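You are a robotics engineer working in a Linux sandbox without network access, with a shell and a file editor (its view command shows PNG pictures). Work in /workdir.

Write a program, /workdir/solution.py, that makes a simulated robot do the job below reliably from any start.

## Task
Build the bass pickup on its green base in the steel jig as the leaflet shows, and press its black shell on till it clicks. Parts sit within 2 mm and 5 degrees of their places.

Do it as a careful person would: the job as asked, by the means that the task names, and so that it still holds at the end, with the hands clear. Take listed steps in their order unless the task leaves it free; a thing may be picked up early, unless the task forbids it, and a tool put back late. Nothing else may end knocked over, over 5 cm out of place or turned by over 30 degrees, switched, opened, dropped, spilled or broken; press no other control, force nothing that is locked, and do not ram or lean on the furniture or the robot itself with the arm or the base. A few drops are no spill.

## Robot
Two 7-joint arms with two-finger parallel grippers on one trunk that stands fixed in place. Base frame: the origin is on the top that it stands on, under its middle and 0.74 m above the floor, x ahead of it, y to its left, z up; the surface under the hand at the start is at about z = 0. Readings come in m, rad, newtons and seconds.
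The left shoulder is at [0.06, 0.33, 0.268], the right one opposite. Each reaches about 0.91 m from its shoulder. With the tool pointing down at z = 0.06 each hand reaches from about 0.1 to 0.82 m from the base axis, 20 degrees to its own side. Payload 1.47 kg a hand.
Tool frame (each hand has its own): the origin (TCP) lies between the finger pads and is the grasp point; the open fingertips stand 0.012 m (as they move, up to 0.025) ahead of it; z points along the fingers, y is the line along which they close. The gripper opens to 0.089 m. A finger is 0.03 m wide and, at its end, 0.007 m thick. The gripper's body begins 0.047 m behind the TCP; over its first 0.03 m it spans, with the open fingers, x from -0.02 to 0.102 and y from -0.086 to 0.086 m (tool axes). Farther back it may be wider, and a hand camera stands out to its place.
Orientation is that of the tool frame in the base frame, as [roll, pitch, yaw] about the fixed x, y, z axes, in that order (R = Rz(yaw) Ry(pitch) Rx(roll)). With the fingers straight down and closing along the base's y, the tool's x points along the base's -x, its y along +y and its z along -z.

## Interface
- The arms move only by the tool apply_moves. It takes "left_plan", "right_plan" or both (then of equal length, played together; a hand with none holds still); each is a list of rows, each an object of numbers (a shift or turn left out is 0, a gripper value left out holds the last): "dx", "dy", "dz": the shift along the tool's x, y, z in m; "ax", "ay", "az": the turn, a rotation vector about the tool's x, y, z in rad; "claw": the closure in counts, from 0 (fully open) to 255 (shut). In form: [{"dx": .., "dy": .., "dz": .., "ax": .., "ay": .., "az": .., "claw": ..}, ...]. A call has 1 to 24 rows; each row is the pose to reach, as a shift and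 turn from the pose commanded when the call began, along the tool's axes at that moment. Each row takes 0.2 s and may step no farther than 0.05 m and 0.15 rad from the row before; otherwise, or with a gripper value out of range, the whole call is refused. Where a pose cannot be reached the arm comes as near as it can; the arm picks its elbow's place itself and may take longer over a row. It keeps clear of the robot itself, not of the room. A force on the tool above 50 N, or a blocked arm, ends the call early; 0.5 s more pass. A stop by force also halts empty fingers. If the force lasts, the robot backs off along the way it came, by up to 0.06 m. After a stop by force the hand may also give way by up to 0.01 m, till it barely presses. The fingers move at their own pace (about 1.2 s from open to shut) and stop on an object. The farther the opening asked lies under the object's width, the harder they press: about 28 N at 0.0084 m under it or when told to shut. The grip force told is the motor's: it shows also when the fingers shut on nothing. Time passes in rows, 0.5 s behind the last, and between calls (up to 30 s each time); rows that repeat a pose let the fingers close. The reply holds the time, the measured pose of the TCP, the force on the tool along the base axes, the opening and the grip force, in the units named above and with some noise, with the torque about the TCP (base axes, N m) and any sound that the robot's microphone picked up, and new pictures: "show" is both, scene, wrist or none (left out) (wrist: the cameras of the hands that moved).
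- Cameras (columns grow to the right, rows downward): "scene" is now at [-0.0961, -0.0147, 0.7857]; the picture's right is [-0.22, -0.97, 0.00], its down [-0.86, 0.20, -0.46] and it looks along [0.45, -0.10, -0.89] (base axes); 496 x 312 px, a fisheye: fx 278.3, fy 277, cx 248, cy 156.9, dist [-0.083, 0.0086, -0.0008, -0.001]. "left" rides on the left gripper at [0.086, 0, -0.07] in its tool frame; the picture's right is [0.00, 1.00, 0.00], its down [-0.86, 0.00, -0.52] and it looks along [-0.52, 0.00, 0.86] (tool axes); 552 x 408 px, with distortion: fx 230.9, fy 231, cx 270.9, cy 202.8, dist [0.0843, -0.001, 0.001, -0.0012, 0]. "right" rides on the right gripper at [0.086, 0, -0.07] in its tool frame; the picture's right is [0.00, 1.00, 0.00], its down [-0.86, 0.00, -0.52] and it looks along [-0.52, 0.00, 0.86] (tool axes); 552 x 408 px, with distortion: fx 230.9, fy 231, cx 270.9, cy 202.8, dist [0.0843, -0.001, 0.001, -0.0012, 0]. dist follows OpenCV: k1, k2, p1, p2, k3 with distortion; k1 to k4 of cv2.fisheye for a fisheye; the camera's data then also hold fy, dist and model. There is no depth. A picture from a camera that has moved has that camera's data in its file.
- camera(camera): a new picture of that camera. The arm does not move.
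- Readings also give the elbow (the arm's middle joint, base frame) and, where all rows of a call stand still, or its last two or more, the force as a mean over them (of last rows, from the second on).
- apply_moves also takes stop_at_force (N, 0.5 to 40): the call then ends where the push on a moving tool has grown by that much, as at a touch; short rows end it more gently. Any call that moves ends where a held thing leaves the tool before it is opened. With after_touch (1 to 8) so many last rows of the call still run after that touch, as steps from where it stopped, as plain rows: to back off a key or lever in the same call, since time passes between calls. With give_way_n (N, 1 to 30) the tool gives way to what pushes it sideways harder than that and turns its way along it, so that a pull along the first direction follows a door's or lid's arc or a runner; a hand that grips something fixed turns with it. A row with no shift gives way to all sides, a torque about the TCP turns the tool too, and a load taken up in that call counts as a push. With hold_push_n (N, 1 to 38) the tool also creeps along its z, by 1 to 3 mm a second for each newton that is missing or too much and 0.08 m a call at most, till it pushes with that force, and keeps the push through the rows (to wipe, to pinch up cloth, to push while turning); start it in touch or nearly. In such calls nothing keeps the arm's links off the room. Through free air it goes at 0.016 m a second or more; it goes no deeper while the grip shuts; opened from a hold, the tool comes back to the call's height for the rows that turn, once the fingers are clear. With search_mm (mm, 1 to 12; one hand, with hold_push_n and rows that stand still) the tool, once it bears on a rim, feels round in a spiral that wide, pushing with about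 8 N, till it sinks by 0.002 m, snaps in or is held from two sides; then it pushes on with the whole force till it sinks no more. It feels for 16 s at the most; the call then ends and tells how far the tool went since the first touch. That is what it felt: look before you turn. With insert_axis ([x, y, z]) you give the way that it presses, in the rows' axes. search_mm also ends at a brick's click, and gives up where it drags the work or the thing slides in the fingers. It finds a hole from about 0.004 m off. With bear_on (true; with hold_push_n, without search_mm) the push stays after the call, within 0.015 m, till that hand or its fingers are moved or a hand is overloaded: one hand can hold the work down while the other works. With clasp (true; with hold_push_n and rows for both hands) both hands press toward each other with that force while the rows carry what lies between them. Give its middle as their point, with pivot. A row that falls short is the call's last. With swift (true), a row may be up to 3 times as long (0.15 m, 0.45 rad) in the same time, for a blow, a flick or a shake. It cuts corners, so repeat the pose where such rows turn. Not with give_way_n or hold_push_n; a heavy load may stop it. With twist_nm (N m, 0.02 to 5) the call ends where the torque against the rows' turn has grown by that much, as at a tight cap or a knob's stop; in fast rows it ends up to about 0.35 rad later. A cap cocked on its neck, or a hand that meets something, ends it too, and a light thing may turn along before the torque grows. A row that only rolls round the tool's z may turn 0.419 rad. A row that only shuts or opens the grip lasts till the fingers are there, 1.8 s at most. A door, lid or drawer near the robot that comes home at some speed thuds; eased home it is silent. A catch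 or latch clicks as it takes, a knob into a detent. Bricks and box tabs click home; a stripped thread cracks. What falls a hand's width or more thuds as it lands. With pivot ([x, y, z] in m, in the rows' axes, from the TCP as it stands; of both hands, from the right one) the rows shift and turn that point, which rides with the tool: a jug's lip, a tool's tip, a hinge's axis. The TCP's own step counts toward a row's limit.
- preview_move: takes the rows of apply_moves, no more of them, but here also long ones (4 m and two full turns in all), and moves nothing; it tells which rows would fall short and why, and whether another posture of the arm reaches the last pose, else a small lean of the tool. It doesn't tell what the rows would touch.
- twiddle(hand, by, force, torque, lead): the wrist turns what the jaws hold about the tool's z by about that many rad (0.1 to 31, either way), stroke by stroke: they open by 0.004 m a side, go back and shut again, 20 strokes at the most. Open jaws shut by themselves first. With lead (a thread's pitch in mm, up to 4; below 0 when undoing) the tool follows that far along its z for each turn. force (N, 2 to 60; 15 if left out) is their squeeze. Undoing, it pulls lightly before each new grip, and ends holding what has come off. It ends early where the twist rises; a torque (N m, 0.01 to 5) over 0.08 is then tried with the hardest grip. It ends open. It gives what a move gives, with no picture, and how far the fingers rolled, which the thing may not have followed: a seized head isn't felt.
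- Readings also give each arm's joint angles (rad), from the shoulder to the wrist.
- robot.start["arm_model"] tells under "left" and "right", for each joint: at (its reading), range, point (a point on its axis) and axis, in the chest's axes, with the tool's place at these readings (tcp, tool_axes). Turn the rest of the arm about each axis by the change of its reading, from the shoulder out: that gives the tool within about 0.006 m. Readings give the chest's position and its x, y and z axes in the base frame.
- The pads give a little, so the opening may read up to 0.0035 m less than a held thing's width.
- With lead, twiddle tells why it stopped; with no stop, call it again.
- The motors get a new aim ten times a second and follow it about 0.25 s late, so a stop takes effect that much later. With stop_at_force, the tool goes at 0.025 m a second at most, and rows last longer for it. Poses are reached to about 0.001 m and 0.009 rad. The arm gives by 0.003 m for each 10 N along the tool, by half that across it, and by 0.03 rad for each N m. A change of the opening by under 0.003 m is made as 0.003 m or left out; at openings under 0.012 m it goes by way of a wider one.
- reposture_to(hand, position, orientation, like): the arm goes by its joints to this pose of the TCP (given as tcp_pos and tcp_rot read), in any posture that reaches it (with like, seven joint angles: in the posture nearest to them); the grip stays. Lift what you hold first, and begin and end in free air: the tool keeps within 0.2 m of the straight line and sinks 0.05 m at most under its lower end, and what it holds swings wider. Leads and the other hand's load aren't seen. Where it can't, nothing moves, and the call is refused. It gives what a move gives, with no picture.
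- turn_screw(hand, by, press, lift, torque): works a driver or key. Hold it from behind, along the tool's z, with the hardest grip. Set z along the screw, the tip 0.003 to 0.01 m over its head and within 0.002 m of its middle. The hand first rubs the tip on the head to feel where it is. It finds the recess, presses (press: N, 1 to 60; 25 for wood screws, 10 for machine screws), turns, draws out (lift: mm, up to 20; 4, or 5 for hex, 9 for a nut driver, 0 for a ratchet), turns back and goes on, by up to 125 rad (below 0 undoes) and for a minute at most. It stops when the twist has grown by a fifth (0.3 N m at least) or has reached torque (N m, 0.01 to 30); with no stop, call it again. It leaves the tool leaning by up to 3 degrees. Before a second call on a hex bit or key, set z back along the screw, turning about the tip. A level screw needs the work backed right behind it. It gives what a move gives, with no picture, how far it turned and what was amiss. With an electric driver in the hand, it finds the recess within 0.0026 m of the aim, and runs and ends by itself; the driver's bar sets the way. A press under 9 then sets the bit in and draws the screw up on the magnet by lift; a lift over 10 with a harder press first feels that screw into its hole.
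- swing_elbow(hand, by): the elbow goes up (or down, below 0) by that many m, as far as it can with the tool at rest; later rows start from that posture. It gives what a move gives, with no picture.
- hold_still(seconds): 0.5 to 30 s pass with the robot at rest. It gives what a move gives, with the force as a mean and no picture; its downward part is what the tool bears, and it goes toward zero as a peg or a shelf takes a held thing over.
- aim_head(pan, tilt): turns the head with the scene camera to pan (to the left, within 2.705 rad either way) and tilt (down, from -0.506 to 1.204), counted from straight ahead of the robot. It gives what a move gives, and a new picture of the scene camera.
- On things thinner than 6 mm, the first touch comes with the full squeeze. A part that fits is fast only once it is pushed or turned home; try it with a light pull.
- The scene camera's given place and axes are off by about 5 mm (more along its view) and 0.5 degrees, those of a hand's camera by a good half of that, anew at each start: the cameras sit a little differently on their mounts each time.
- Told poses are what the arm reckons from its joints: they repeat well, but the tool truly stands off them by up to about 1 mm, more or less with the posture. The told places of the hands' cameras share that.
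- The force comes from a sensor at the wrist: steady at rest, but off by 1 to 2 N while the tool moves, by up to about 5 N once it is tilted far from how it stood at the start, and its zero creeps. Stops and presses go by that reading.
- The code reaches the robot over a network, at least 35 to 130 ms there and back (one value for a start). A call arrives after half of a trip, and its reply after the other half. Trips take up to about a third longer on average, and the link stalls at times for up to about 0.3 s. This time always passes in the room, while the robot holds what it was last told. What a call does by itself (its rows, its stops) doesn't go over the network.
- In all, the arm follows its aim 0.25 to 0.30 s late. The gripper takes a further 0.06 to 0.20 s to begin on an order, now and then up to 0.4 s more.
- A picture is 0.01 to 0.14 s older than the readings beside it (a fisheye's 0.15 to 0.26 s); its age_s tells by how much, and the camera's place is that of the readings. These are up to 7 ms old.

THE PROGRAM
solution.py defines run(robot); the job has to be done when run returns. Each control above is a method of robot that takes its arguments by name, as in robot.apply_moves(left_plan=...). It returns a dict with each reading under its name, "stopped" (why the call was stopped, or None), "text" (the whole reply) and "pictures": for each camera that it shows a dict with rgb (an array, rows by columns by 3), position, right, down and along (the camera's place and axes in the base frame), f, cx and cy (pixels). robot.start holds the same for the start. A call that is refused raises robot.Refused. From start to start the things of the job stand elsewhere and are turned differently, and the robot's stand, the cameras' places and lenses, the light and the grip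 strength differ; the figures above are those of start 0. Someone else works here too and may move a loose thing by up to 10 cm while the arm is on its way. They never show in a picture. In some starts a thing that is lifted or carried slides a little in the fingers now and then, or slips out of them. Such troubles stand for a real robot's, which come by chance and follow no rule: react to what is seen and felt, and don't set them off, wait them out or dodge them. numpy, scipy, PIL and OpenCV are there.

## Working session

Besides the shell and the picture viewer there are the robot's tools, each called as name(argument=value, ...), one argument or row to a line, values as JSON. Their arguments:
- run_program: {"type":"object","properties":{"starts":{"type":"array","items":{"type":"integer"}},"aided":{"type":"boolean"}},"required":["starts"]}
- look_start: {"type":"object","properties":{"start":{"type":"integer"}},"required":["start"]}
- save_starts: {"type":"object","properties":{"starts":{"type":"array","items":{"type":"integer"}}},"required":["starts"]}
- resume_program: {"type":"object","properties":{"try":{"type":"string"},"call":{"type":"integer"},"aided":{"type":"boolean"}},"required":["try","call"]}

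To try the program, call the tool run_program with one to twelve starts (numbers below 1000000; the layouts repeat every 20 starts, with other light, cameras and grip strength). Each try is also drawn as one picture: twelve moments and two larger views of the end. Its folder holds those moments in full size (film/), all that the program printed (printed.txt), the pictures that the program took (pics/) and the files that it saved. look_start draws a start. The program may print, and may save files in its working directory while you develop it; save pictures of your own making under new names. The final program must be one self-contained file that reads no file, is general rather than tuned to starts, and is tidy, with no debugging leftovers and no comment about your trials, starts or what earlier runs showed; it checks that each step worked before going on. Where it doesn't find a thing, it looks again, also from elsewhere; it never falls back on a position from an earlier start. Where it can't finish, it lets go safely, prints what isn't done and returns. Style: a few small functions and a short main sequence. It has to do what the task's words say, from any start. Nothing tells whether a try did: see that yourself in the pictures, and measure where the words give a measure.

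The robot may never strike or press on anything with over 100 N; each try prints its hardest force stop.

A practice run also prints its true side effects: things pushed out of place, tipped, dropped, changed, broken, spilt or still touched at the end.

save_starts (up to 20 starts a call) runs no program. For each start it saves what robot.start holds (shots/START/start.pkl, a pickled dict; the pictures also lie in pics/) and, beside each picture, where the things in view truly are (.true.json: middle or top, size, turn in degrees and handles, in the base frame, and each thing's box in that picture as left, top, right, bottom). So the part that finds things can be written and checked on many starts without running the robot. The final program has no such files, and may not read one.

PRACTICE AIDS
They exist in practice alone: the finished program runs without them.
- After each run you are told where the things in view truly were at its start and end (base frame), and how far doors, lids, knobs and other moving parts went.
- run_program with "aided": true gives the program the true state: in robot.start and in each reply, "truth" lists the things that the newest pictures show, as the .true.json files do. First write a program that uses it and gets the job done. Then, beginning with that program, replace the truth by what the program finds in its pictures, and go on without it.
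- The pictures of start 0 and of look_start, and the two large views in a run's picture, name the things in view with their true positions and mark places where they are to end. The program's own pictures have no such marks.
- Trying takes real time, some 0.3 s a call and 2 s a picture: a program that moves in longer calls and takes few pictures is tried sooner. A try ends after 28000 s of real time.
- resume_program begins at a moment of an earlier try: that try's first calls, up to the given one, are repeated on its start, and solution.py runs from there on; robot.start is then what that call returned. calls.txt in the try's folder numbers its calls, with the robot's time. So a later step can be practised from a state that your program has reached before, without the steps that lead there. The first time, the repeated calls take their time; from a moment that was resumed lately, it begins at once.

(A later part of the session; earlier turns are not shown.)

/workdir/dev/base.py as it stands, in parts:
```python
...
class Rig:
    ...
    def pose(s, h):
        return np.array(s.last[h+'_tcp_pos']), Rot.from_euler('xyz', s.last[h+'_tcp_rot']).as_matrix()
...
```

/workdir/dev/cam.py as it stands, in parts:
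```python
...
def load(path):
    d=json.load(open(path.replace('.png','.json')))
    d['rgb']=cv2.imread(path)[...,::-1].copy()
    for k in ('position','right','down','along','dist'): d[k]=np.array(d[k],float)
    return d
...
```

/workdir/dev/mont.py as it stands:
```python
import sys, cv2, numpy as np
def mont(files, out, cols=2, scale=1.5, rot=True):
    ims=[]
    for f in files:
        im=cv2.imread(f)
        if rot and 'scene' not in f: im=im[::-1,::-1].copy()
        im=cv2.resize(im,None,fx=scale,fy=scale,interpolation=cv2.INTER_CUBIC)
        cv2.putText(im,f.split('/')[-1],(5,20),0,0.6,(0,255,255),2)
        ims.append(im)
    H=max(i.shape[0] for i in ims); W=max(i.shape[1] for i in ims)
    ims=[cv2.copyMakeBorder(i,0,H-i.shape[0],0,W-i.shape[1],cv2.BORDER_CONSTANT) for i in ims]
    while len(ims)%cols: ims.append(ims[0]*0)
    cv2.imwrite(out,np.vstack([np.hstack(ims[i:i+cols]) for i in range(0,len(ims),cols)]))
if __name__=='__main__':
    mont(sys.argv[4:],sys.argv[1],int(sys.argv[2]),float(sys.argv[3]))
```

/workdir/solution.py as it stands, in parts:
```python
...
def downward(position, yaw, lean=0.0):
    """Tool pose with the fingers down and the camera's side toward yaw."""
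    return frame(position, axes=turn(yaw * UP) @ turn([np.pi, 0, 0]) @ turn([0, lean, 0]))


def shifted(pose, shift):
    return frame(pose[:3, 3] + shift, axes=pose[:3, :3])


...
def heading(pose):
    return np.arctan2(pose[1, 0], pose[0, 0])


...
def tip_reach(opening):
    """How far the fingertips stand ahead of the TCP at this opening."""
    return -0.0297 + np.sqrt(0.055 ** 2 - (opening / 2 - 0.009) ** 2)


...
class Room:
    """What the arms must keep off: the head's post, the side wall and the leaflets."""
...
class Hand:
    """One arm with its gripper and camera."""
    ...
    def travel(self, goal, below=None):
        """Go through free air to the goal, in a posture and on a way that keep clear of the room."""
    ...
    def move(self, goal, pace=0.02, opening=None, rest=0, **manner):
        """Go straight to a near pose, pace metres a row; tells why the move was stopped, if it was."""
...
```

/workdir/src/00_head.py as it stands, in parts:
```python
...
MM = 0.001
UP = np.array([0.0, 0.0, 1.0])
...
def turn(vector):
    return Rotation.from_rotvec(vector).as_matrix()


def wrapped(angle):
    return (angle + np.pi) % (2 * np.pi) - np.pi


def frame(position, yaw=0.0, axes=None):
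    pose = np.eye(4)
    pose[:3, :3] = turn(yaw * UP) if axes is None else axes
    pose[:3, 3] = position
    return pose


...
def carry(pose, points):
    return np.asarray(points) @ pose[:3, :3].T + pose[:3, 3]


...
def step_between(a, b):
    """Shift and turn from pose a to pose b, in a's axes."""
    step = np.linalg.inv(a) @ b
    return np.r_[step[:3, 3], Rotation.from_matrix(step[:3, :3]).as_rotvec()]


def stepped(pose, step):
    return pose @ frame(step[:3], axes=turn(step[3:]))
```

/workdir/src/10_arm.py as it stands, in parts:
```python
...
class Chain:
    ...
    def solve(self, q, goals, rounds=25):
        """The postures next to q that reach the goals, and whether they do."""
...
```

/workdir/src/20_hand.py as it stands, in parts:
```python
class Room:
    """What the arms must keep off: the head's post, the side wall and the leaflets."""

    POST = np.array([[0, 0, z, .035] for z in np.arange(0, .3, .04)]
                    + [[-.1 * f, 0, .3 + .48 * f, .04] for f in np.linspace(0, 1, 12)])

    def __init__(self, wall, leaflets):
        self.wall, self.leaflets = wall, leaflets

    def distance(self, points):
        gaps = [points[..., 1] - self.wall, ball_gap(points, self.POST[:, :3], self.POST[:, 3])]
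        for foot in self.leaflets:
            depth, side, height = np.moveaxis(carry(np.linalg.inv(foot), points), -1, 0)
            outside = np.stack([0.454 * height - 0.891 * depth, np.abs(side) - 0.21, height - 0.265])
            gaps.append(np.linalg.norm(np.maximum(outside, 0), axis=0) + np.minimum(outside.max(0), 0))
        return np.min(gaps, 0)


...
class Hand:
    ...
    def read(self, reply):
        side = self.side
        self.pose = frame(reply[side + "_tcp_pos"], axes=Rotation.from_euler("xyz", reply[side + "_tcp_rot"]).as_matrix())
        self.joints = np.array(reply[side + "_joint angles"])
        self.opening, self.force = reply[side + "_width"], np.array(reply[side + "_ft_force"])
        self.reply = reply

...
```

View /workdir/start0/pics/000_scene.png

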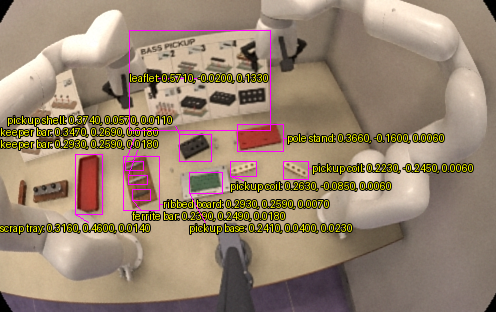

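```bash
cd /workdir && ls runs/002_start0/pics/*.png runs/003_start0/pics/*.png | xargs -n1 basename | tr '\n' ' '; ls tmp; cat shots/0/pics/000_scene.true.json | head -60; cat runs/003_start0/calls.txt | head -40
```

```text
000_left.png 000_right.png 000_scene.png 003_left.png 000_left.png 000_right.png 000_scene.png 002_left.png 004_left.png 006_left.png 008_left.png 011_left.png 013_left.png 015_left.png 017_left.png 020_left.png 022_left.png 024_left.png 029_left.png 032_left.png 035_scene.png 036_scene.png a.png
b.png
c.png
jig.pkl
m0.npy
scenes0.png
scenes1.png
{"time_s": 0.0, "things": [{"name": "ferrite bar", "centre": [0.239, 0.249, 0.018], "size": [0.056, 0.011, 0.007], "yaw": -79.0, "tilt": 0, "foot_top_z": [0.014, 0.021], "box": [132, 189, 150, 200]}, {"name": "keeper bar", "centre": [0.293, 0.259, 0.018], "size": [0.066, 0.009, 0.007], "yaw": -79.0, "tilt": 0, "foot_top_z": [0.014, 0.021], "box": [128, 175, 147, 184]}, {"name": "keeper bar", "centre": [0.347, 0.269, 0.018], "size": [0.066, 0.009, 0.007], "yaw": -79.0, "tilt": 0, "foot_top_z": [0.014, 0.021], "box": [125, 161, 143, 170]}, {"name": "pickup coil", "centre": [0.263, -0.085, 0.006], "size": [0.087, 0.023, 0.012], "yaw": 97.0, "tilt": 0, "foot_top_z": [0.0, 0.012], "box": [230, 161, 256, 176]}, {"name": "pickup coil", "centre": [0.223, -0.245, 0.006], "size": [0.087, 0.023, 0.012], "yaw": 47.0, "tilt": 0, "foot_top_z": [0.0, 0.012], "box": [283, 161, 308, 179]}, {"name": "pole piece", "centre": [0.361, -0.078, 0.008], "size": [0.01, 0.01, 0.016], "yaw": -6.0, "tilt": 0, "foot_top_z": [0.0, 0.017]}, {"name": "pole piece", "centre": [0.358, -0.017, 0.008], "size": [0.01, 0.01, 0.016], "yaw": 5.0, "tilt": 0, "foot_top_z": [0.0, 0.017]}, {"name": "pole piece", "centre": [0.305, 0.14, 0.008], "size":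 [0.01, 0.01, 0.016], "yaw": 64.0, "tilt": 0, "foot_top_z": [0.0, 0.017]}, {"name": "pole piece", "centre": [0.387, -0.016, 0.008], "size": [0.01, 0.01, 0.016], "yaw": 164.0, "tilt": 0, "foot_top_z": [0.0, 0.017]}, {"name": "pole piece", "centre": [0.343, -0.327, 0.008], "size": [0.01, 0.01, 0.016], "yaw": 2.0, "tilt": 0, "foot_top_z": [0.0, 0.017]}, {"name": "pickup shell", "centre": [0.374, 0.057, 0.011], "size": [0.092, 0.052, 0.022], "yaw": 108.0, "tilt": 0, "foot_top_z": [0.0, 0.022], "box": [179, 134, 211, 161]}, {"name": "pole stand", "centre": [0.366, -0.16, 0.006], "size": [0.14, 0.072, 0.011], "yaw": -90.0, "tilt": 0, "foot_top_z": [0.0, 0.011], "box": [237, 124, 283, 151]}, {"name": "leaflet", "centre": [0.571, -0.02, 0.133], "size": [0.42, 0.193, 0.265], "yaw": -93.0, "tilt": 0, "foot_top_z": [0.0, 0.265], "box": [129, 30, 270, 130]}, {"name": "ribbed board", "centre": [0.293, 0.259, 0.007], "size": [0.09, 0.17, 0.014], "yaw": -79.0, "tilt": 0, "foot_top_z": [0.0, 0.014], "box": [123, 156, 159, 210]}, {"name": "pickup base", "centre": [0.241, 0.04, 0.023], "size": [0.092, 0.052, 0.022], "yaw": -90.0, "tilt": 0, "foot_top_z": [0.012, 0.034], "box": [189, 172, 222, 193]}, {"name": "scrap tray", "centre": [0.316, 0.46, 0.014], "size": [0.085, 0.21, 0.028], "yaw": -90.0, "tilt": 0, "foot_top_z": [0.0, 0.028], "box": [75, 154, 102, 214]}]}1 1.2 s apply_moves
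2 1.3 s camera
3 2.3 s apply_moves
4 2.4 s camera
5 3.8 s apply_moves
6 3.9 s camera
7 4.9 s apply_moves
8 5.0 s camera
9 7.1 s apply_moves
10 7.2 s camera
11 8.4 s apply_moves
12 8.5 s camera
13 9.3 s apply_moves
14 9.4 s camera
15 11.0 s apply_moves
16 11.1 s camera
17 12.7 s apply_moves
18 12.8 s camera
19 15.4 s apply_moves
20 15.5 s camera
21 16.5 s apply_moves
22 16.6 s camera
23 17.6 s apply_moves
24 20.8 s apply_moves
25 21.8 s apply_moves
26 21.9 s camera
27 24.5 s apply_moves
28 25.7 s apply_moves
29 25.8 s camera
30 27.6 s apply_moves
31 28.8 s aim_head
32 30.2 s aim_head
```

```bash
cd /workdir && python3 dev/mont.py tmp/a.png 3 1.2 runs/003_start0/pics/0{02,04,06,08,10,12,15,17,20,22,24,29}_*.png 2>&1 | tail -3; ls runs/003_start0/pics/*.png
```

```text
    if rot and 'scene' not in f: im=im[::-1,::-1].copy()
                                    ~~^^^^^^^^^^^
TypeError: 'NoneType' object is not subscriptable
runs/003_start0/pics/000_left.png
runs/003_start0/pics/000_right.png
runs/003_start0/pics/000_scene.png
runs/003_start0/pics/002_left.png
runs/003_start0/pics/004_left.png
runs/003_start0/pics/006_left.png
runs/003_start0/pics/008_left.png
runs/003_start0/pics/011_left.png
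runs/003_start0/pics/013_left.png
runs/003_start0/pics/015_left.png
runs/003_start0/pics/017_left.png
runs/003_start0/pics/020_left.png
runs/003_start0/pics/022_left.png
runs/003_start0/pics/024_left.png
runs/003_start0/pics/029_left.png
runs/003_start0/pics/032_left.png
runs/003_start0/pics/035_scene.png
runs/003_start0/pics/036_scene.png
```

```bash
cd /workdir && python3 dev/mont.py tmp/a.png 3 1.15 runs/003_start0/pics/0{04,08,11,13,15,17,20,22,24,29,32}_left.png
```

```text
(no output)
```

View /workdir/tmp/a.png

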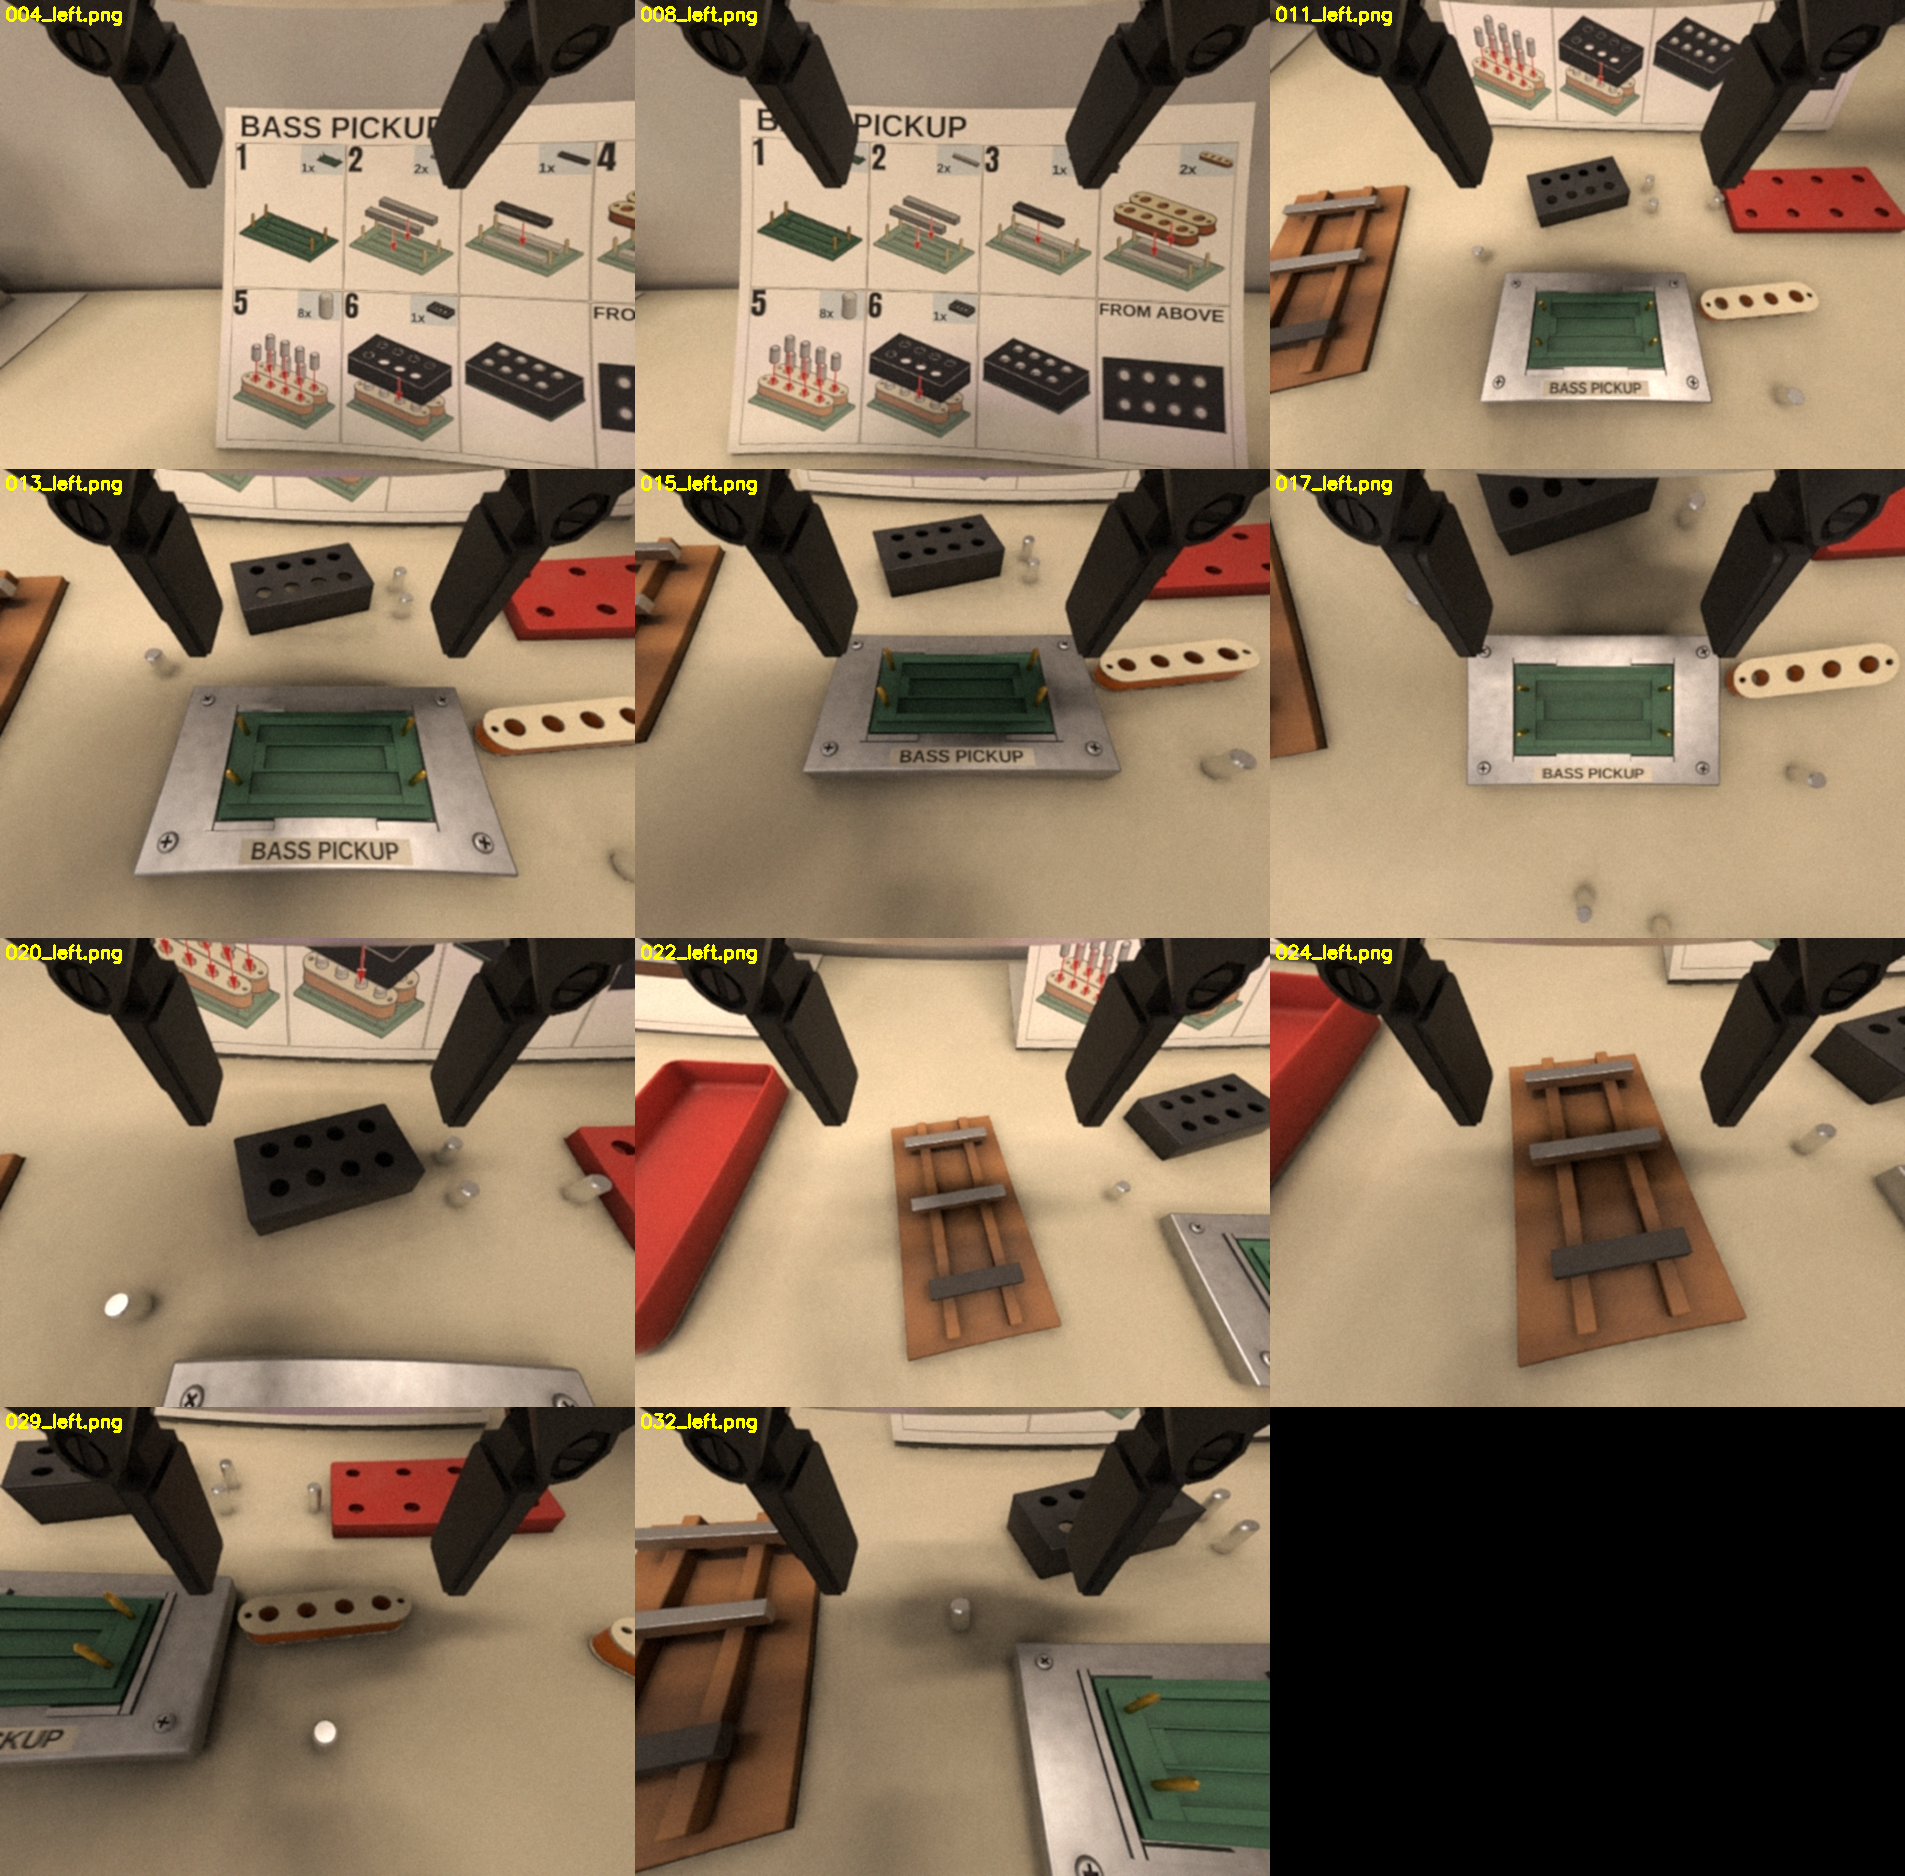

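```bash
cd /workdir && cat > src/30_view.py <<'EOF'
# ---------------------------------------------------------------- pictures

LIGHT, GREEN, WARM = range(3)
CAMERA = frame([0.086, 0, -0.07], axes=turn([0, -0.5445, 0]) @ turn(np.pi / 2 * UP))


class View:
    """A picture and its camera; mount is the correction to the camera's told pose."""

    def __init__(self, picture, mount=np.zeros(6)):
        self.rgb, self.lens = picture["rgb"], picture
        self.told = frame(picture["position"], axes=np.transpose([picture[k] for k in ("right", "down", "along")]))
        self.camera = stepped(self.told, mount)
        red, green, blue = np.moveaxis(cv2.GaussianBlur(self.rgb.astype(np.float32), (0, 0), 0.7), -1, 0)
        total = red + green + blue + 30
        self.tones = np.dstack([np.log(total), 3 * (2 * green - red - blue) / total, 3 * (red - blue) / total])

    def pixels(self, points):
        """Where points, given in the camera's axes, fall in the picture; far outside if unseen."""
        x, y, z = np.moveaxis(points, -1, 0)
        k = self.lens["dist"]
        if self.lens["model"] == "fisheye":
            radius = np.hypot(x, y) + 1e-9
            angle = np.arctan2(radius, z)
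            scale = angle * np.polyval([*k[3::-1], 1], angle ** 2) / radius
            u, v = x * scale, y * scale
        else:
            x, y = x / np.maximum(z, 1e-3), y / np.maximum(z, 1e-3)
            r2 = np.minimum(x * x + y * y, 4)
            scale = np.polyval([k[4], k[1], k[0], 1], r2)
            u = x * scale + 2 * k[2] * x * y + k[3] * (r2 + 2 * x * x)
            v = y * scale + 2 * k[3] * x * y + k[2] * (r2 + 2 * y * y)
        return np.stack([self.lens["f"] * u + self.lens["cx"], self.lens["fy"] * v + self.lens["cy"]], -1)

    def project(self, points):
        return self.pixels(carry(np.linalg.inv(self.camera), points))

    def sample(self, pixels):
        """The tones at these pixels; not a number where the picture doesn't tell."""
        pixels = np.clip(np.nan_to_num(pixels, nan=-9), -9, 9999).astype(np.float32)
        return cv2.remap(self.tones, pixels[..., 0], pixels[..., 1], cv2.INTER_CUBIC, borderValue=[np.nan] * 3)


class Outline:
    """Points on a thing's edges, given in mm. Across each edge, outward, a tone rises (sign 1) or
    falls (-1). An edge lies at one height where it is turned from the eye, at another where it faces it."""

    def __init__(self):
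        self.rows = np.zeros((0, 13))

    def add(self, points, along, across, heights, tone, sign, radius=0):
        columns = [(points, 2), (heights, 2), (radius, 1), (along, 3), (across, 3), (tone, 1), (sign, 1)]
        rows = np.hstack([np.broadcast_to(value, (len(points), width)) for value, width in columns])
        self.rows = np.r_[self.rows, rows * ([MM] * 5 + [1] * 8)]
        return self

    def box(self, centre, half, *looks, sides=range(4), pitch=3):
        for side in sides:
            across, along = turn(side * np.pi / 2 * UP).T[:2]
            length = half[1 - side % 2] - 1.5
            spots = np.linspace(-length, length, int(2 * length / pitch) + 2)
            self.add(centre + across[:2] * half + np.outer(spots, along[:2]), along, across, *looks)
        return self

    def ring(self, centre, radius, *looks, count=24, arc=(0, 2 * np.pi)):
        angles = np.interp(np.arange(count) + 0.5, [0, count], arc)
        outward = np.c_[np.cos(angles), np.sin(angles), 0 * angles]
        return self.add(centre + radius * outward[:, :2], np.cross(UP, outward), outward, *looks)

    def rod(self, a, b, radius, tone, sign, count=8):
        spots = np.linspace(a, b, count)
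        for side in (radius, -radius):
            self.add(spots[:, :2], unit(spots[1] - spots[0]), 0, spots[:, 2:], tone, sign, side)
        return self

    def seen_from(self, eye):
        """The edges' points, and the ways along and across them."""
        radius, along, across = self.rows[:, 4:5], self.rows[:, 5:8], self.rows[:, 8:11]
        toward = eye - np.nan_to_num(self.rows[:, :3])
        facing = np.sum(toward * across, 1) > 0
        points = np.c_[self.rows[:, :2], np.where(facing, self.rows[:, 3], self.rows[:, 2])]
        side = unit(np.cross(along, toward))
        return points + radius * side, along, across + np.sign(radius) * side


def find_edges(view, outline, pose, reach):
    """For an outline at a pose in the camera's axes: its points, where their edges are seen within
    reach pixels, the picture's direction across each, and how strong each is."""
    points, along, across = outline.seen_from(np.linalg.inv(pose)[:3, 3])
    at, ahead, beside = (view.pixels(carry(pose, points + 0.2 * MM * way)) for way in (0, along, across))
    normal = (ahead - at) @ [[0, 1], [-1, 0]]
    normal = unit(normal) * np.sign(np.sum(normal * (beside - at), 1, keepdims=True))
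    offsets = np.arange(-reach - 1, reach + 1.01, 0.25)
    index, tone, sign = np.arange(len(at)), outline.rows[:, 11].astype(int), outline.rows[:, 12:]
    profile = view.sample(at[:, None] + offsets[:, None] * normal[:, None])[index, :, tone]
    seen = ~np.isnan(profile).any(1)
    slope = (sign * (profile[:, 6:] - profile[:, :-6]))[seen]
    peak = 1 + np.argmax(slope[:, 1:-1] * np.exp(-0.5 * (offsets[4:-4] / reach) ** 2), 1)
    near = np.take_along_axis(slope, np.clip(peak[:, None] + np.arange(-3, 4), 0, slope.shape[1] - 1), 1)
    curve, tilt, strength = np.linalg.pinv(np.vander(np.arange(-3, 4) * 0.25, 3)) @ near.T
    nudge = -tilt / (2 * np.minimum(curve, -1e-9))
    edges = at[seen] + (offsets[peak + 3] + np.clip(nudge, -1, 1))[:, None] * normal[seen]
    return points[seen], edges, normal[seen], np.where(np.abs(nudge) < 0.8, strength, 0)


def fit(outline, views, pose, spread, mount_spread=np.zeros(6), reaches=(5, 3, 2, 1.5)):
    """Move an outline from a pose, by about spread, till it lies on its edges in all views.
    Gives the new pose, the share of its edges met there, and the shift of the camera that helps."""
    spread, numbers = np.r_[spread, mount_spread], np.zeros(12)

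    def poses(trial):
        step = trial * spread
        return [np.linalg.inv(stepped(view.camera, step[6:])) @ stepped(pose, step[:6]) for view in views]

    def misses(trial):
        return np.concatenate([np.sum((view.pixels(carry(at, points)) - edges) * normal, 1)
                               for view, at, (points, edges, normal, _) in zip(views, poses(trial), found)])

    for reach in reaches:
        found = [find_edges(view, outline, at, reach) for view, at in zip(views, poses(numbers))]
        trust = np.clip(np.concatenate([edges[3] for edges in found]) / 0.08 - 0.3, 0, 1)
        miss, change = misses(numbers), np.zeros(12)
        rates = np.transpose([misses(numbers + 0.01 * way) - miss for way in np.eye(12)]) / 0.01
        for scale in reach * np.array([1, 0.6, 0.4, 0.3, 0.25]):
            weight = trust / (1 + ((miss + rates @ change) / scale) ** 2) ** 2
            change = -np.linalg.solve(rates.T * weight @ rates + np.eye(12), rates.T @ (weight * miss) + numbers)
        numbers = numbers + change
    met = trust @ (np.abs(miss + rates @ change) < 0.8) / max(len(trust), len(outline.rows) / 4)
    return stepped(pose, numbers[:6] * spread[:6]), met, numbers[6:] * spread[6:]


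EOF
python3 - <<'EOF'
import re
p='/workdir/src/00_head.py'; s=open(p).read()
s=s.replace('def wrapped(angle):','def unit(vectors):\n    return vectors / (np.linalg.norm(vectors, axis=-1, keepdims=True) + 1e-12)\n\n\ndef wrapped(angle):')
open(p,'w').write(s)
p='/workdir/src/20_hand.py'; s=open(p).read()
s=s.replace('''    POST = np.array([[0, 0, z, .035] for z in np.arange(0, .3, .04)]
                    + [[-.1 * f, 0, .3 + .48 * f, .04] for f in np.linspace(0, 1, 12)])
''','''    POST = np.array([[0, 0, .02, .055], [.055, .012, .097, .02], [.055, -.012, .097, .02], [.025, 0, .097, .032],
                     *([-.012, 0, z, .028] for z in np.arange(.06, .7, .03))])
''')
open(p,'w').write(s)
EOF
cat > src/40_parts.py <<'EOF'
# ---------------------------------------------------------------- the parts

NONE = np.nan


def jig_outline():
    jig = Outline().box((0, 0), (74.4, 44.3), (11.8, NONE), WARM, 1, pitch=5)
    jig.box((0, 0), (46.7, 26.15), 14.1, GREEN, -1, pitch=2.5)
    for y, half in ((-12.05, (34.1, 5.4)), (0, (29.1, 6.3)), (12.05, (34.1, 5.4))):
        jig.box((0, y), half, (16.9, NONE), LIGHT, 1, pitch=6)
    for x in (-38.5, 38.5):
        for y in (-12, 12):
            jig.rod((x, y, 21), (x, y, 29), 1.36, WARM, -1)
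    return jig


def bar_outline(length, width):
    return Outline().box((0, 0), (length / 2, width / 2), (7, NONE), WARM, 1, pitch=1.5)


def coil_outline():
    coil = Outline()
    for x in (-28.5, -9.5, 9.5, 28.5):
        coil.ring((x, 0), 4.86, 12, LIGHT, 1)
    for x in (-38.5, 38.5):
        coil.ring((x, 0), 1.67, 12, LIGHT, 1, count=10)
    return coil


def pole_outline():
    return Outline().ring((0, 0), 4.6, 16.5, WARM, 1)


def shell_outline():
    return Outline().box((0, 0), (46, 26), (22, 0), LIGHT, 1)


EOF
cat > dev/lib.py <<'EOF'
import sys,glob,pickle,json
sys.path.insert(0,'/workdir/dev')
import cam
from cam import load
import numpy as np, cv2
np.set_printoptions(precision=3,suppress=True,linewidth=170)
for f in sorted(glob.glob('/workdir/src/*.py')): exec(compile(open(f).read(),f,'exec'))
def overlay(view, outline, pose, S=4, pad=25, reach=1.5, gam=0.7):
    P=np.linalg.inv(view.camera)@pose
    pts,e,n,st=find_edges(view,outline,P,reach); at=view.pixels(carry(P,pts))
    if not len(at): return np.zeros((10,10,3),np.uint8)
    x0,y0=np.maximum(at.min(0)-pad,0).astype(int); x1,y1=np.minimum(at.max(0)+pad,view.rgb.shape[1::-1]).astype(int)
    im=cv2.resize((255*(view.rgb[y0:y1,x0:x1]/255.)**gam).astype(np.uint8),None,fx=S,fy=S,interpolation=cv2.INTER_CUBIC)
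    for a,b,s in zip(at,e,st):
        cv2.circle(im,tuple(np.round(((a-[x0,y0])+.5)*S-.5).astype(int)),1,(255,0,0) if s>0.04 else (0,0,255),-1)
    return im[::-1,::-1].copy()
def tile(ims,out,cols=3):
    H=max(i.shape[0] for i in ims); W=max(i.shape[1] for i in ims)
    ims=[cv2.copyMakeBorder(np.ascontiguousarray(i),0,H-i.shape[0],0,W-i.shape[1],cv2.BORDER_CONSTANT) for i in ims]
    while len(ims)%cols: ims.append(ims[0]*0)
    cv2.imwrite(out,np.vstack([np.hstack(ims[i:i+cols]) for i in range(0,len(ims),cols)])[...,::-1])
def topv(view,pose,hx,hy,z,res,gam=0.7):
    X,Y=np.meshgrid(np.arange(-hx,hx,res),np.arange(hy,-hy,-res))
    uv=view.project(carry(pose,np.stack([X,Y,0*X+z],-1)*MM)).astype(np.float32)
    return (255*(cv2.remap(view.rgb,uv[...,0],uv[...,1],cv2.INTER_CUBIC)/255.)**gam).astype(np.uint8)
def show(p): return np.r_[p[:3,3]*1000,np.degrees(Rotation.from_matrix(p[:3,:3]).as_euler('xyz'))].round(2)
EOF
cat > dev/t1.py <<'EOF'
from lib import *
import time
st=pickle.load(open('/workdir/shots/0/start.pkl','rb'))
v=View(st['pictures']['left'])
T=frame(st['left_tcp_pos'],axes=Rotation.from_euler('xyz',st['left_tcp_rot']).as_matrix())
print(np.linalg.inv(T)@v.told); print(CAMERA)
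for s in range(1,6):
    st=pickle.load(open('/workdir/shots/%d/start.pkl'%s,'rb'))
    for h in ('left','right'):
        v=View(st['pictures'][h]); T=frame(st[h+'_tcp_pos'],axes=Rotation.from_euler('xyz',st[h+'_tcp_rot']).as_matrix())
        print(s,h,step_between(CAMERA,np.linalg.inv(T)@v.told)*1000,[st['pictures'][h][k] for k in ('f','cx','cy')])
J=jig_outline()
for sel in ((7,9,11,13,16,18,20,22,25,27,29,31,34,36),(7,18,25,36),(9,16,27,34),(16,27,34),(34,36,25),(11,22,29)):
    V=[View(load('/workdir/runs/005_start0/pics/%03d_left.png'%i)) for i in sel]
    t=time.time()
    P,met,m=fit(J,V,frame([0.241,0.04,0],np.radians(-90)),[.005,.005,.001,.004,.004,.05],[.003]*3+[.006]*3,reaches=(9,6,4,2,1.5,1.5))
    print(show(P),met,m*1000,time.time()-t)
    if len(sel)>10: m0=m;P0=P;V0=[View(v.lens,m) for v in V]
for v in V0:
    P,met,_=fit(J,[v],P0,[.002,.002,.002,.003,.003,.02],reaches=(3,2,1.5)); print(show(P),met)
EOF
python3 dev/t1.py
```

```text
[[-0.001 -0.856 -0.516  0.086]
 [ 1.    -0.001 -0.001 -0.001]
 [ 0.    -0.516  0.856 -0.07 ]
 [ 0.     0.     0.     1.   ]]
[[ 0.    -0.855 -0.518  0.086]
 [ 1.     0.     0.     0.   ]
 [ 0.    -0.518  0.855 -0.07 ]
 [ 0.     0.     0.     1.   ]]
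1 left [-1.003 -0.58  -0.32  -0.608  0.185 -0.723] [230.9, 270.9, 202.8]
1 right [ 0.578  0.205  0.242 -1.664 -1.523 -1.152] [230.9, 270.9, 202.8]
2 left [0.399 0.363 0.251 1.503 0.278 0.862] [230.9, 270.9, 202.8]
2 right [-0.093 -0.873 -0.295  0.942  0.264  0.873] [230.9, 270.9, 202.8]
3 left [-0.024  0.547  0.448  1.526 -0.926 -1.742] [230.9, 270.9, 202.8]
3 right [ 0.207 -1.044 -0.399  0.891 -0.112 -0.844] [230.9, 270.9, 202.8]
4 left [ 0.536 -1.112 -0.674  3.051  0.866 -1.286] [230.9, 270.9, 202.8]
4 right [-0.591 -0.361  0.015  1.885  0.61  -0.013] [230.9, 270.9, 202.8]
5 left [ 0.006 -1.301 -0.554  0.668  0.092 -0.333] [230.9, 270.9, 202.8]
5 right [-0.308  0.105  0.097  1.692  1.183  0.137] [230.9, 270.9, 202.8]
[241.23  39.68   0.07  -0.2    0.11 -89.93] 0.6920669371566968 [ 2.065  2.136  2.716  2.169 -4.241 -2.145] 0.14386367797851562
[241.19  39.68   0.14  -0.08   0.1  -90.12] 0.7079486671450157 [ 2.031  2.129  2.754  1.339 -3.771  0.006] 0.04183459281921387
[241.23  39.67   0.14  -0.17   0.02 -89.81] 0.6843563440633227 [ 2.057  1.677  2.589 -0.833 -3.405 -4.32 ] 0.041831016540527344
[241.15  39.65   0.15  -0.2   -0.03 -89.8 ] 0.6891905635046879 [ 1.878  1.817  2.688 -0.193 -1.999 -4.06 ] 0.036994218826293945
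[241.25  39.63   0.16  -0.18   0.01 -89.87] 0.708028214891241 [ 2.089  1.821  2.782 -0.091 -4.095 -2.729] 0.03448629379272461
[241.27  39.71   0.1   -0.09  -0.02 -89.91] 0.7177652890997439 [ 1.336  2.521  2.413  4.715 -0.071 -1.219] 0.03485417366027832
[241.19  39.65  -0.12  -0.19   0.13 -90.  ] 0.7506926634847267
[241.37  39.65   0.09  -0.2    0.14 -89.84] 0.7108274193291302
[241.25  39.77   0.17  -0.21   0.12 -89.84] 0.7138016442003223
[241.42  39.81  -0.35  -0.19   0.11 -90.1 ] 0.6305226507590824
[240.99  39.57  -0.17  -0.21   0.1  -90.06] 0.6271033783838506
[241.06  39.83   0.02  -0.2    0.12 -90.04] 0.6550210384683859
[241.38  39.51   0.52  -0.2    0.14 -90.04] 0.7684480805479779
[241.21  39.57  -0.44  -0.23   0.07 -89.91] 0.6854655912310696
[241.32  39.67   0.27  -0.2    0.12 -90.05] 0.8139337178610294
[241.18  39.69   0.26  -0.25   0.09 -89.97] 0.7649940058694891
[241.1   39.79   0.03  -0.21   0.13 -90.07] 0.8047215877166672
[241.28  39.68   0.03  -0.22   0.17 -89.94] 0.6851578119875852
[241.23  39.76  -0.13  -0.24   0.07 -89.78] 0.6652329932154118
[241.3   39.57   0.12  -0.23   0.13 -89.91] 0.6228568415101777
```

```bash
cd /workdir && cat runs/005_start0/pics/007_left.json; echo; cat > dev/ex4.py <<'EOF'
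def show(p): return np.r_[p[:3,3]*1000,np.degrees(Rotation.from_matrix(p[:3,:3]).as_euler('xyz'))].round(2)
def run(robot):
    np.set_printoptions(precision=3,suppress=True,linewidth=150)
    L,R=Hand(robot,'left'),Hand(robot,'right'); L.other,R.other=R,L
    L.room=R.room=Room(-0.53,[frame([0.475,-0.015,0],np.radians(-3))])
    h=L; h.mount=np.zeros(6); S={}
    def look(tag=''):
        r=robot.camera(camera=h.side); v=View(r['pictures'][h.side],h.mount); S['truth']=r.get('truth',[])
        print('  look',tag,'cam-tcp',((v.told@np.linalg.inv(CAMERA))[:3,3]-h.pose[:3,3])*1000,'yaw',round(heading(h.pose),2))
        return v
    def truth():
        for t in S['truth']:
            if abs(t['centre'][0]-.241)<.08 and abs(t['centre'][1]-.04)<.08: print('    ',t['name'],t['centre'],t['yaw'],t['tilt'],t['foot_top_z'])
    R.travel(downward([0.38,-0.33,0.2],2.0))
    V=[]
    for yaw,back in ((np.pi,0.0),(np.pi/2,.04),(0,0.01),(-np.pi/2,0.04),(-np.pi/2,0.0)):
        h.travel(downward(np.array([0.241,0.04,0.075])-back*np.array([np.cos(yaw),np.sin(yaw),0]),yaw)); V.append(look())
    jig,met,h.mount=fit(jig_outline(),V,frame([0.241,0.04,0],np.radians(-90)),[.005,.005,.001,.002,.002,.05],[.003]*3+[.006]*3,reaches=(9,6,4,2,1.5,1.5))
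    print('jig',show(jig),met,h.mount*1000)
    def rep(tag): print('  ',tag,show(h.pose),'F',h.force,'w',h.opening,h.reply['left_grip_force'],h.reply['stopped'],[l for l in h.reply['text'].split('\n') if 'ound' in l or 'click' in l])
    def settle(goal):
        for i in range(4):
            miss=goal[:3,3]-h.pose[:3,3]
            if np.abs(miss).max()<0.15*MM: break
            h.move(shifted(h.aim,miss))
    def bar(x,y,yaw,size,slot,depth):
        o=bar_outline(*size); P=frame([x,y,0.014],np.radians(yaw)); yaw=np.radians(yaw)
        V=[]
        for back,z in ((0.08,0.05),(0,0.06)):
            h.travel(downward(P[:3,3]*[1,1,0]+[0,0,z]-back*P[:3,0],yaw)); V.append(look())
        P,met,_=fit(o,V,P,[.003,.003,.001,.002,.002,.05]); print('bar',show(P),met)
        G=downward(P[:3,3]+UP*(0.007-depth+tip_reach(size[1]*MM)),heading(P))
        h.move(shifted(G,UP*0.02),opening=0.03,rest=5); look(); h.move(G,pace=0.004); rep('down'); look()
        h.move(G,opening=0.0); rep('shut'); look('shut')
        held=np.linalg.inv(h.pose)@P
        h.move(shifted(G,UP*0.03),pace=0.01); rep('up'); look('up')
        T=jig@frame([0,slot,0.014]); Gt=downward((T@np.linalg.inv(held))[:3,3],heading(jig))
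        h.travel(shifted(Gt,UP*0.03)); look('over'); truth()
        h.move(shifted(Gt,UP*0.008),pace=0.01); settle(shifted(Gt,UP*0.008)); rep('near'); look('near'); truth()
        return Gt
    for k,(x,y) in enumerate(((0.293,0.259),(0.347,0.269))):
        Gt=bar(x,y,-79,(66,9),(-0.012,0.012)[k],0.004)
        h.move(shifted(h.aim,-UP*0.011),pace=0.002,stop_at_force=4); rep('in'); print('dz',(h.pose[2,3]-Gt[2,3])*1000); look('in'); truth()
        h.move(h.aim,opening=0.016); rep('open'); h.move(shifted(h.aim,UP*0.04),pace=0.01); look('done'); truth()
    Gt=bar(0.239,0.249,-79,(56,11),0,0.003)
    for i in range(8):
        stop=h.move(shifted(h.aim,-UP*0.001),rest=2); rep('in'); 
        if h.force[2]>3: break
    print('dz',(h.pose[2,3]-Gt[2,3])*1000); look('in'); truth()
    h.move(h.aim,opening=0.018); rep('open'); h.move(shifted(h.aim,UP*0.04),pace=0.01); look('done'); truth()
    for k,(x,y,yaw) in enumerate(((0.263,-0.085,-83),(0.223,-0.245,-133))):
        o=coil_outline(); P=frame([x,y,0],np.radians(yaw)); yaw=np.radians(yaw); V=[]
        for back,z in ((0.08,0.06),(0,0.06)):
            h.travel(downward(P[:3,3]*[1,1,0]+[0,0,z]-back*P[:3,0],yaw)); V.append(look())
        P,met,_=fit(o,V,P,[.003,.003,.001,.002,.002,.05]); print('coil',show(P),met)
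        G=downward(P[:3,3]+UP*(0.012-0.005+tip_reach(0.023)),heading(P))
        h.move(shifted(G,UP*0.02),opening=0.04,rest=5); look(); h.move(G,pace=0.004); rep('down'); look()
        h.move(G,opening=0.0); rep('shut'); v=look('shut')
        P,met,_=fit(o,[v],P,[.002,.002,.0003,.002,.002,.05]); print('coil',show(P),met)
        held=np.linalg.inv(h.pose)@P
        h.move(shifted(G,UP*0.05),pace=0.01); rep('up'); look('up')
        T=jig@frame([0,(-0.012,0.012)[k],0.021]); Gt=downward((T@np.linalg.inv(held))[:3,3],heading(jig))
        h.travel(shifted(Gt,UP*0.03)); look('over'); truth()
        h.move(shifted(Gt,UP*0.016),pace=0.01); settle(shifted(Gt,UP*0.016)); rep('near'); v=look('near'); truth()
        P,met,_=fit(o,[v],h.pose@held,[.002,.002,.001,.01,.02,.05]); print('coil',show(P),met)
        h.move(shifted(h.aim,-UP*0.019),pace=0.002,stop_at_force=4); rep('in'); print('dz',(h.pose[2,3]-Gt[2,3])*1000); look('in'); truth()
        h.move(h.aim,opening=0.032); rep('open'); h.move(shifted(h.aim,UP*0.04),pace=0.01); look('done'); truth()
    for k,(x,y,yaw) in enumerate(((0.305,0.14,-1.2),(0.202,-0.085,-1.5),(0.343,-0.327,-1.5))):
        o=pole_outline(); P=frame([x,y,0],yaw); V=[]
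        for back,z in ((0.08,0.055),(0,0.055)):
            h.travel(downward(P[:3,3]*[1,1,0]+[0,0,z]-back*P[:3,0],yaw)); V.append(look())
        P,met,_=fit(o,V,P,[.003,.003,.001,.002,.002,.0001]); print('pole',show(P),met)
        G=downward(P[:3,3]+UP*(0.0165-0.007+tip_reach(0.01)),heading(P))
        h.move(shifted(G,UP*0.02),opening=0.025,rest=5); look(); h.move(G,pace=0.004); rep('down'); look()
        h.move(G,opening=0.0); rep('shut'); v=look('shut')
        held=np.linalg.inv(h.pose)@P; held[1,3]=0
        h.move(shifted(G,UP*0.05),pace=0.01); rep('up'); look('up')
        T=jig@frame([((-0.0285,-0.0095,0.0285)[k]),-0.012,0.021]); Gt=downward((T@np.linalg.inv(held))[:3,3],heading(jig))
        h.travel(shifted(Gt,UP*0.03)); look('over'); truth()
        h.move(shifted(Gt,UP*0.016),pace=0.01); settle(shifted(Gt,UP*0.016)); rep('near'); v=look('near'); truth()
        h.move(shifted(h.aim,-UP*0.0085),pace=0.002,stop_at_force=4); rep('in'); print('dz',(h.pose[2,3]-Gt[2,3])*1000); look('in'); truth()
        h.move(h.aim,opening=0.018); rep('open'); h.move(shifted(h.aim,UP*0.03),pace=0.01); look('done'); truth()
    print(h.reply['text'])
EOF
cat src/*.py dev/ex4.py > solution.py
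```

```text
{"position": [0.1548, 0.0401, 0.1445], "right": [0.0023, 1.0, -0.0018], "down": [0.8547, -0.001, 0.5192], "along": [0.5192, -0.0027, -0.8547], "f": 230.9, "cx": 270.9, "cy": 202.8, "fy": 231.0, "dist": [0.0843, -0.001, 0.001, -0.0012, 0], "model": "radial", "age_s": 0.03}
```

run_program(
  starts=[0],
  aided=true,
)

```text
start 0: the program crashed; ended at 58 s after 60 calls; force stops 0; side effects: none; picture: runs/006_start0/film.png
truly, at the start (base frame, m): ferrite bar middle [0.239, 0.249, 0.018], turned -79.0 degrees; keeper bar middle [0.293, 0.259, 0.018], turned -79.0 degrees; keeper bar middle [0.347, 0.269, 0.018], turned -79.0 degrees; pickup coil middle [0.263, -0.085, 0.006], turned 97.0 degrees; pickup coil middle [0.223, -0.245, 0.006], turned 47.0 degrees; pole piece middle [0.361, -0.078, 0.008], turned -6.0 degrees; pole piece middle [0.358, -0.017, 0.008], turned 5.0 degrees; pole piece middle [0.305, 0.14, 0.008], turned 64.0 degrees; pole piece middle [0.387, -0.016, 0.008], turned 164.0 degrees; pole piece middle [0.343, -0.327, 0.008], turned 2.0 degrees; pickup shell middle [0.374, 0.057, 0.011], turned 108.0 degrees; pole stand middle [0.366, -0.16, 0.006], turned -90.0 degrees; leaflet middle [0.571, -0.02, 0.133], turned -93.0 degrees; ribbed board middle [0.293, 0.259, 0.007], turned -79.0 degrees; pickup base middle [0.241, 0.04, 0.023], turned -90.0 degrees; scrap tray middle [0.316, 0.46, 0.014], turned -90.0 degrees
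truly, at the end (base frame, m): ferrite bar middle [0.239, 0.249, 0.018], turned -79.0 degrees; keeper bar middle [0.23, 0.039, 0.021], turned -90.0 degrees; keeper bar middle [0.253, 0.04, 0.019], turned -90.0 degrees; pickup coil middle [0.263, -0.085, 0.006], turned 97.0 degrees; pickup coil middle [0.223, -0.245, 0.006], turned 47.0 degrees; pole piece middle [0.126, 0.045, 0.008], turned -139.0 degrees; pole piece middle [0.109, -0.001, 0.008], turned 3.0 degrees; pole piece middle [0.358, -0.017, 0.008], turned 5.0 degrees; pole piece middle [0.387, -0.016, 0.008], turned 164.0 degrees; pole piece middle [0.343, -0.327, 0.008], turned 2.0 degrees; pickup shell middle [0.374, 0.057, 0.011], turned 108.0 degrees; pickup base middle [0.241, 0.04, 0.023], turned -90.0 degrees; ribbed board middle [0.293, 0.259, 0.007], turned -79.0 degrees; pole stand middle [0.366, -0.16, 0.006], turned -90.0 degrees; leaflet middle [0.571, -0.02, 0.133], turned -93.0 degrees; scrap tray middle [0.316, 0.46, 0.014], turned -90.0 degrees
[0.2 0.3 0.4] w 0.0299 0.1 None []
  look  cam-tcp [ 0.453 -0.451 -0.205] yaw -1.38
   shut [ 347.1   268.7    42.2  -179.98    0.    -79.07] F [0.1 0.3 0.4] w 0.0088 28.2 None []
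  look shut cam-tcp [ 0.464 -0.54  -0.201] yaw -1.38
   up [ 347.4   268.8    72.7  -179.98    0.    -79.07] F [0.4 0.1 0.2] w 0.0088 27.4 None []
  look up cam-tcp [ 0.382 -0.757 -0.115] yaw -1.38
  look over cam-tcp [ 0.557 -0.789 -0.473] yaw -1.56
     keeper bar [0.23, 0.039, 0.021] -90.0 0 [0.018, 0.025]
     keeper bar [0.253, 0.04, 0.047] -90.0 0 [0.044, 0.051]
     pickup base [0.241, 0.04, 0.023] -90.0 0 [0.012, 0.034]
   near [ 252.8    40.     50.1  -179.91    0.11  -89.61] F [ 0.3  0.4 -0.1] w 0.0088 28.0 None []
  look near cam-tcp [ 0.575 -0.844 -0.433] yaw -1.56
     keeper bar [0.23, 0.039, 0.021] -90.0 0 [0.018, 0.025]
     keeper bar [0.253, 0.04, 0.025] -90.0 0 [0.022, 0.029]
     pickup base [0.241, 0.04, 0.023] -90.0 0 [0.012, 0.034]
   in [ 253.1    39.3    42.8  -179.91    0.    -89.61] F [0.1 0.4 0.5] w 0.0088 28.0 stopped in row 6 (left hand): the force on the tool changed by as much as was asked; the commanded pose now lies on the row's line, as far along as the tool got []
dz 0.8105383938618385
  look in cam-tcp [ 0.659 -1.026 -0.033] yaw -1.56
     keeper bar [0.23, 0.039, 0.021] -90.0 0 [0.017, 0.024]
     keeper bar [0.253, 0.04, 0.018] -89.0 0 [0.015, 0.022]
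     pickup base [0.241, 0.04, 0.023] -90.0 0 [0.012, 0.034]
   open [ 253.     39.4    42.7  -179.91    0.11  -90.13] F [0.2 0.2 0. ] w 0.0161 0.0 None []
  look done cam-tcp [ 0.722 -0.643 -0.441] yaw -1.57
     keeper bar [0.23, 0.039, 0.021] -90.0 0 [0.018, 0.025]
     keeper bar [0.253, 0.04, 0.019] -90.0 0 [0.015, 0.022]
     pickup base [0.241, 0.04, 0.023] -90.0 0 [0.012, 0.034]
Traceback (most recent call last):
  File "solution.py", line 491, in run
    Gt=bar(0.239,0.249,-79,(56,11),0,0.003)
  File "solution.py", line 476, in bar
    h.travel(downward(P[:3,3]*[1,1,0]+[0,0,z]-back*P[:3,0],yaw)); V.append(look())
    ~~~~~~~~^^^^^^^^^^^^^^^^^^^^^^^^^^^^^^^^^^^^^^^^^^^^^^^^^^^^
  File "solution.py", line 251, in travel
    raise Trouble(f"the {self.side} hand has no free way to {goal[:3, 3].round(3)}")
<run_path>.Trouble: the left hand has no free way to [0.224 0.328 0.05 ]
```

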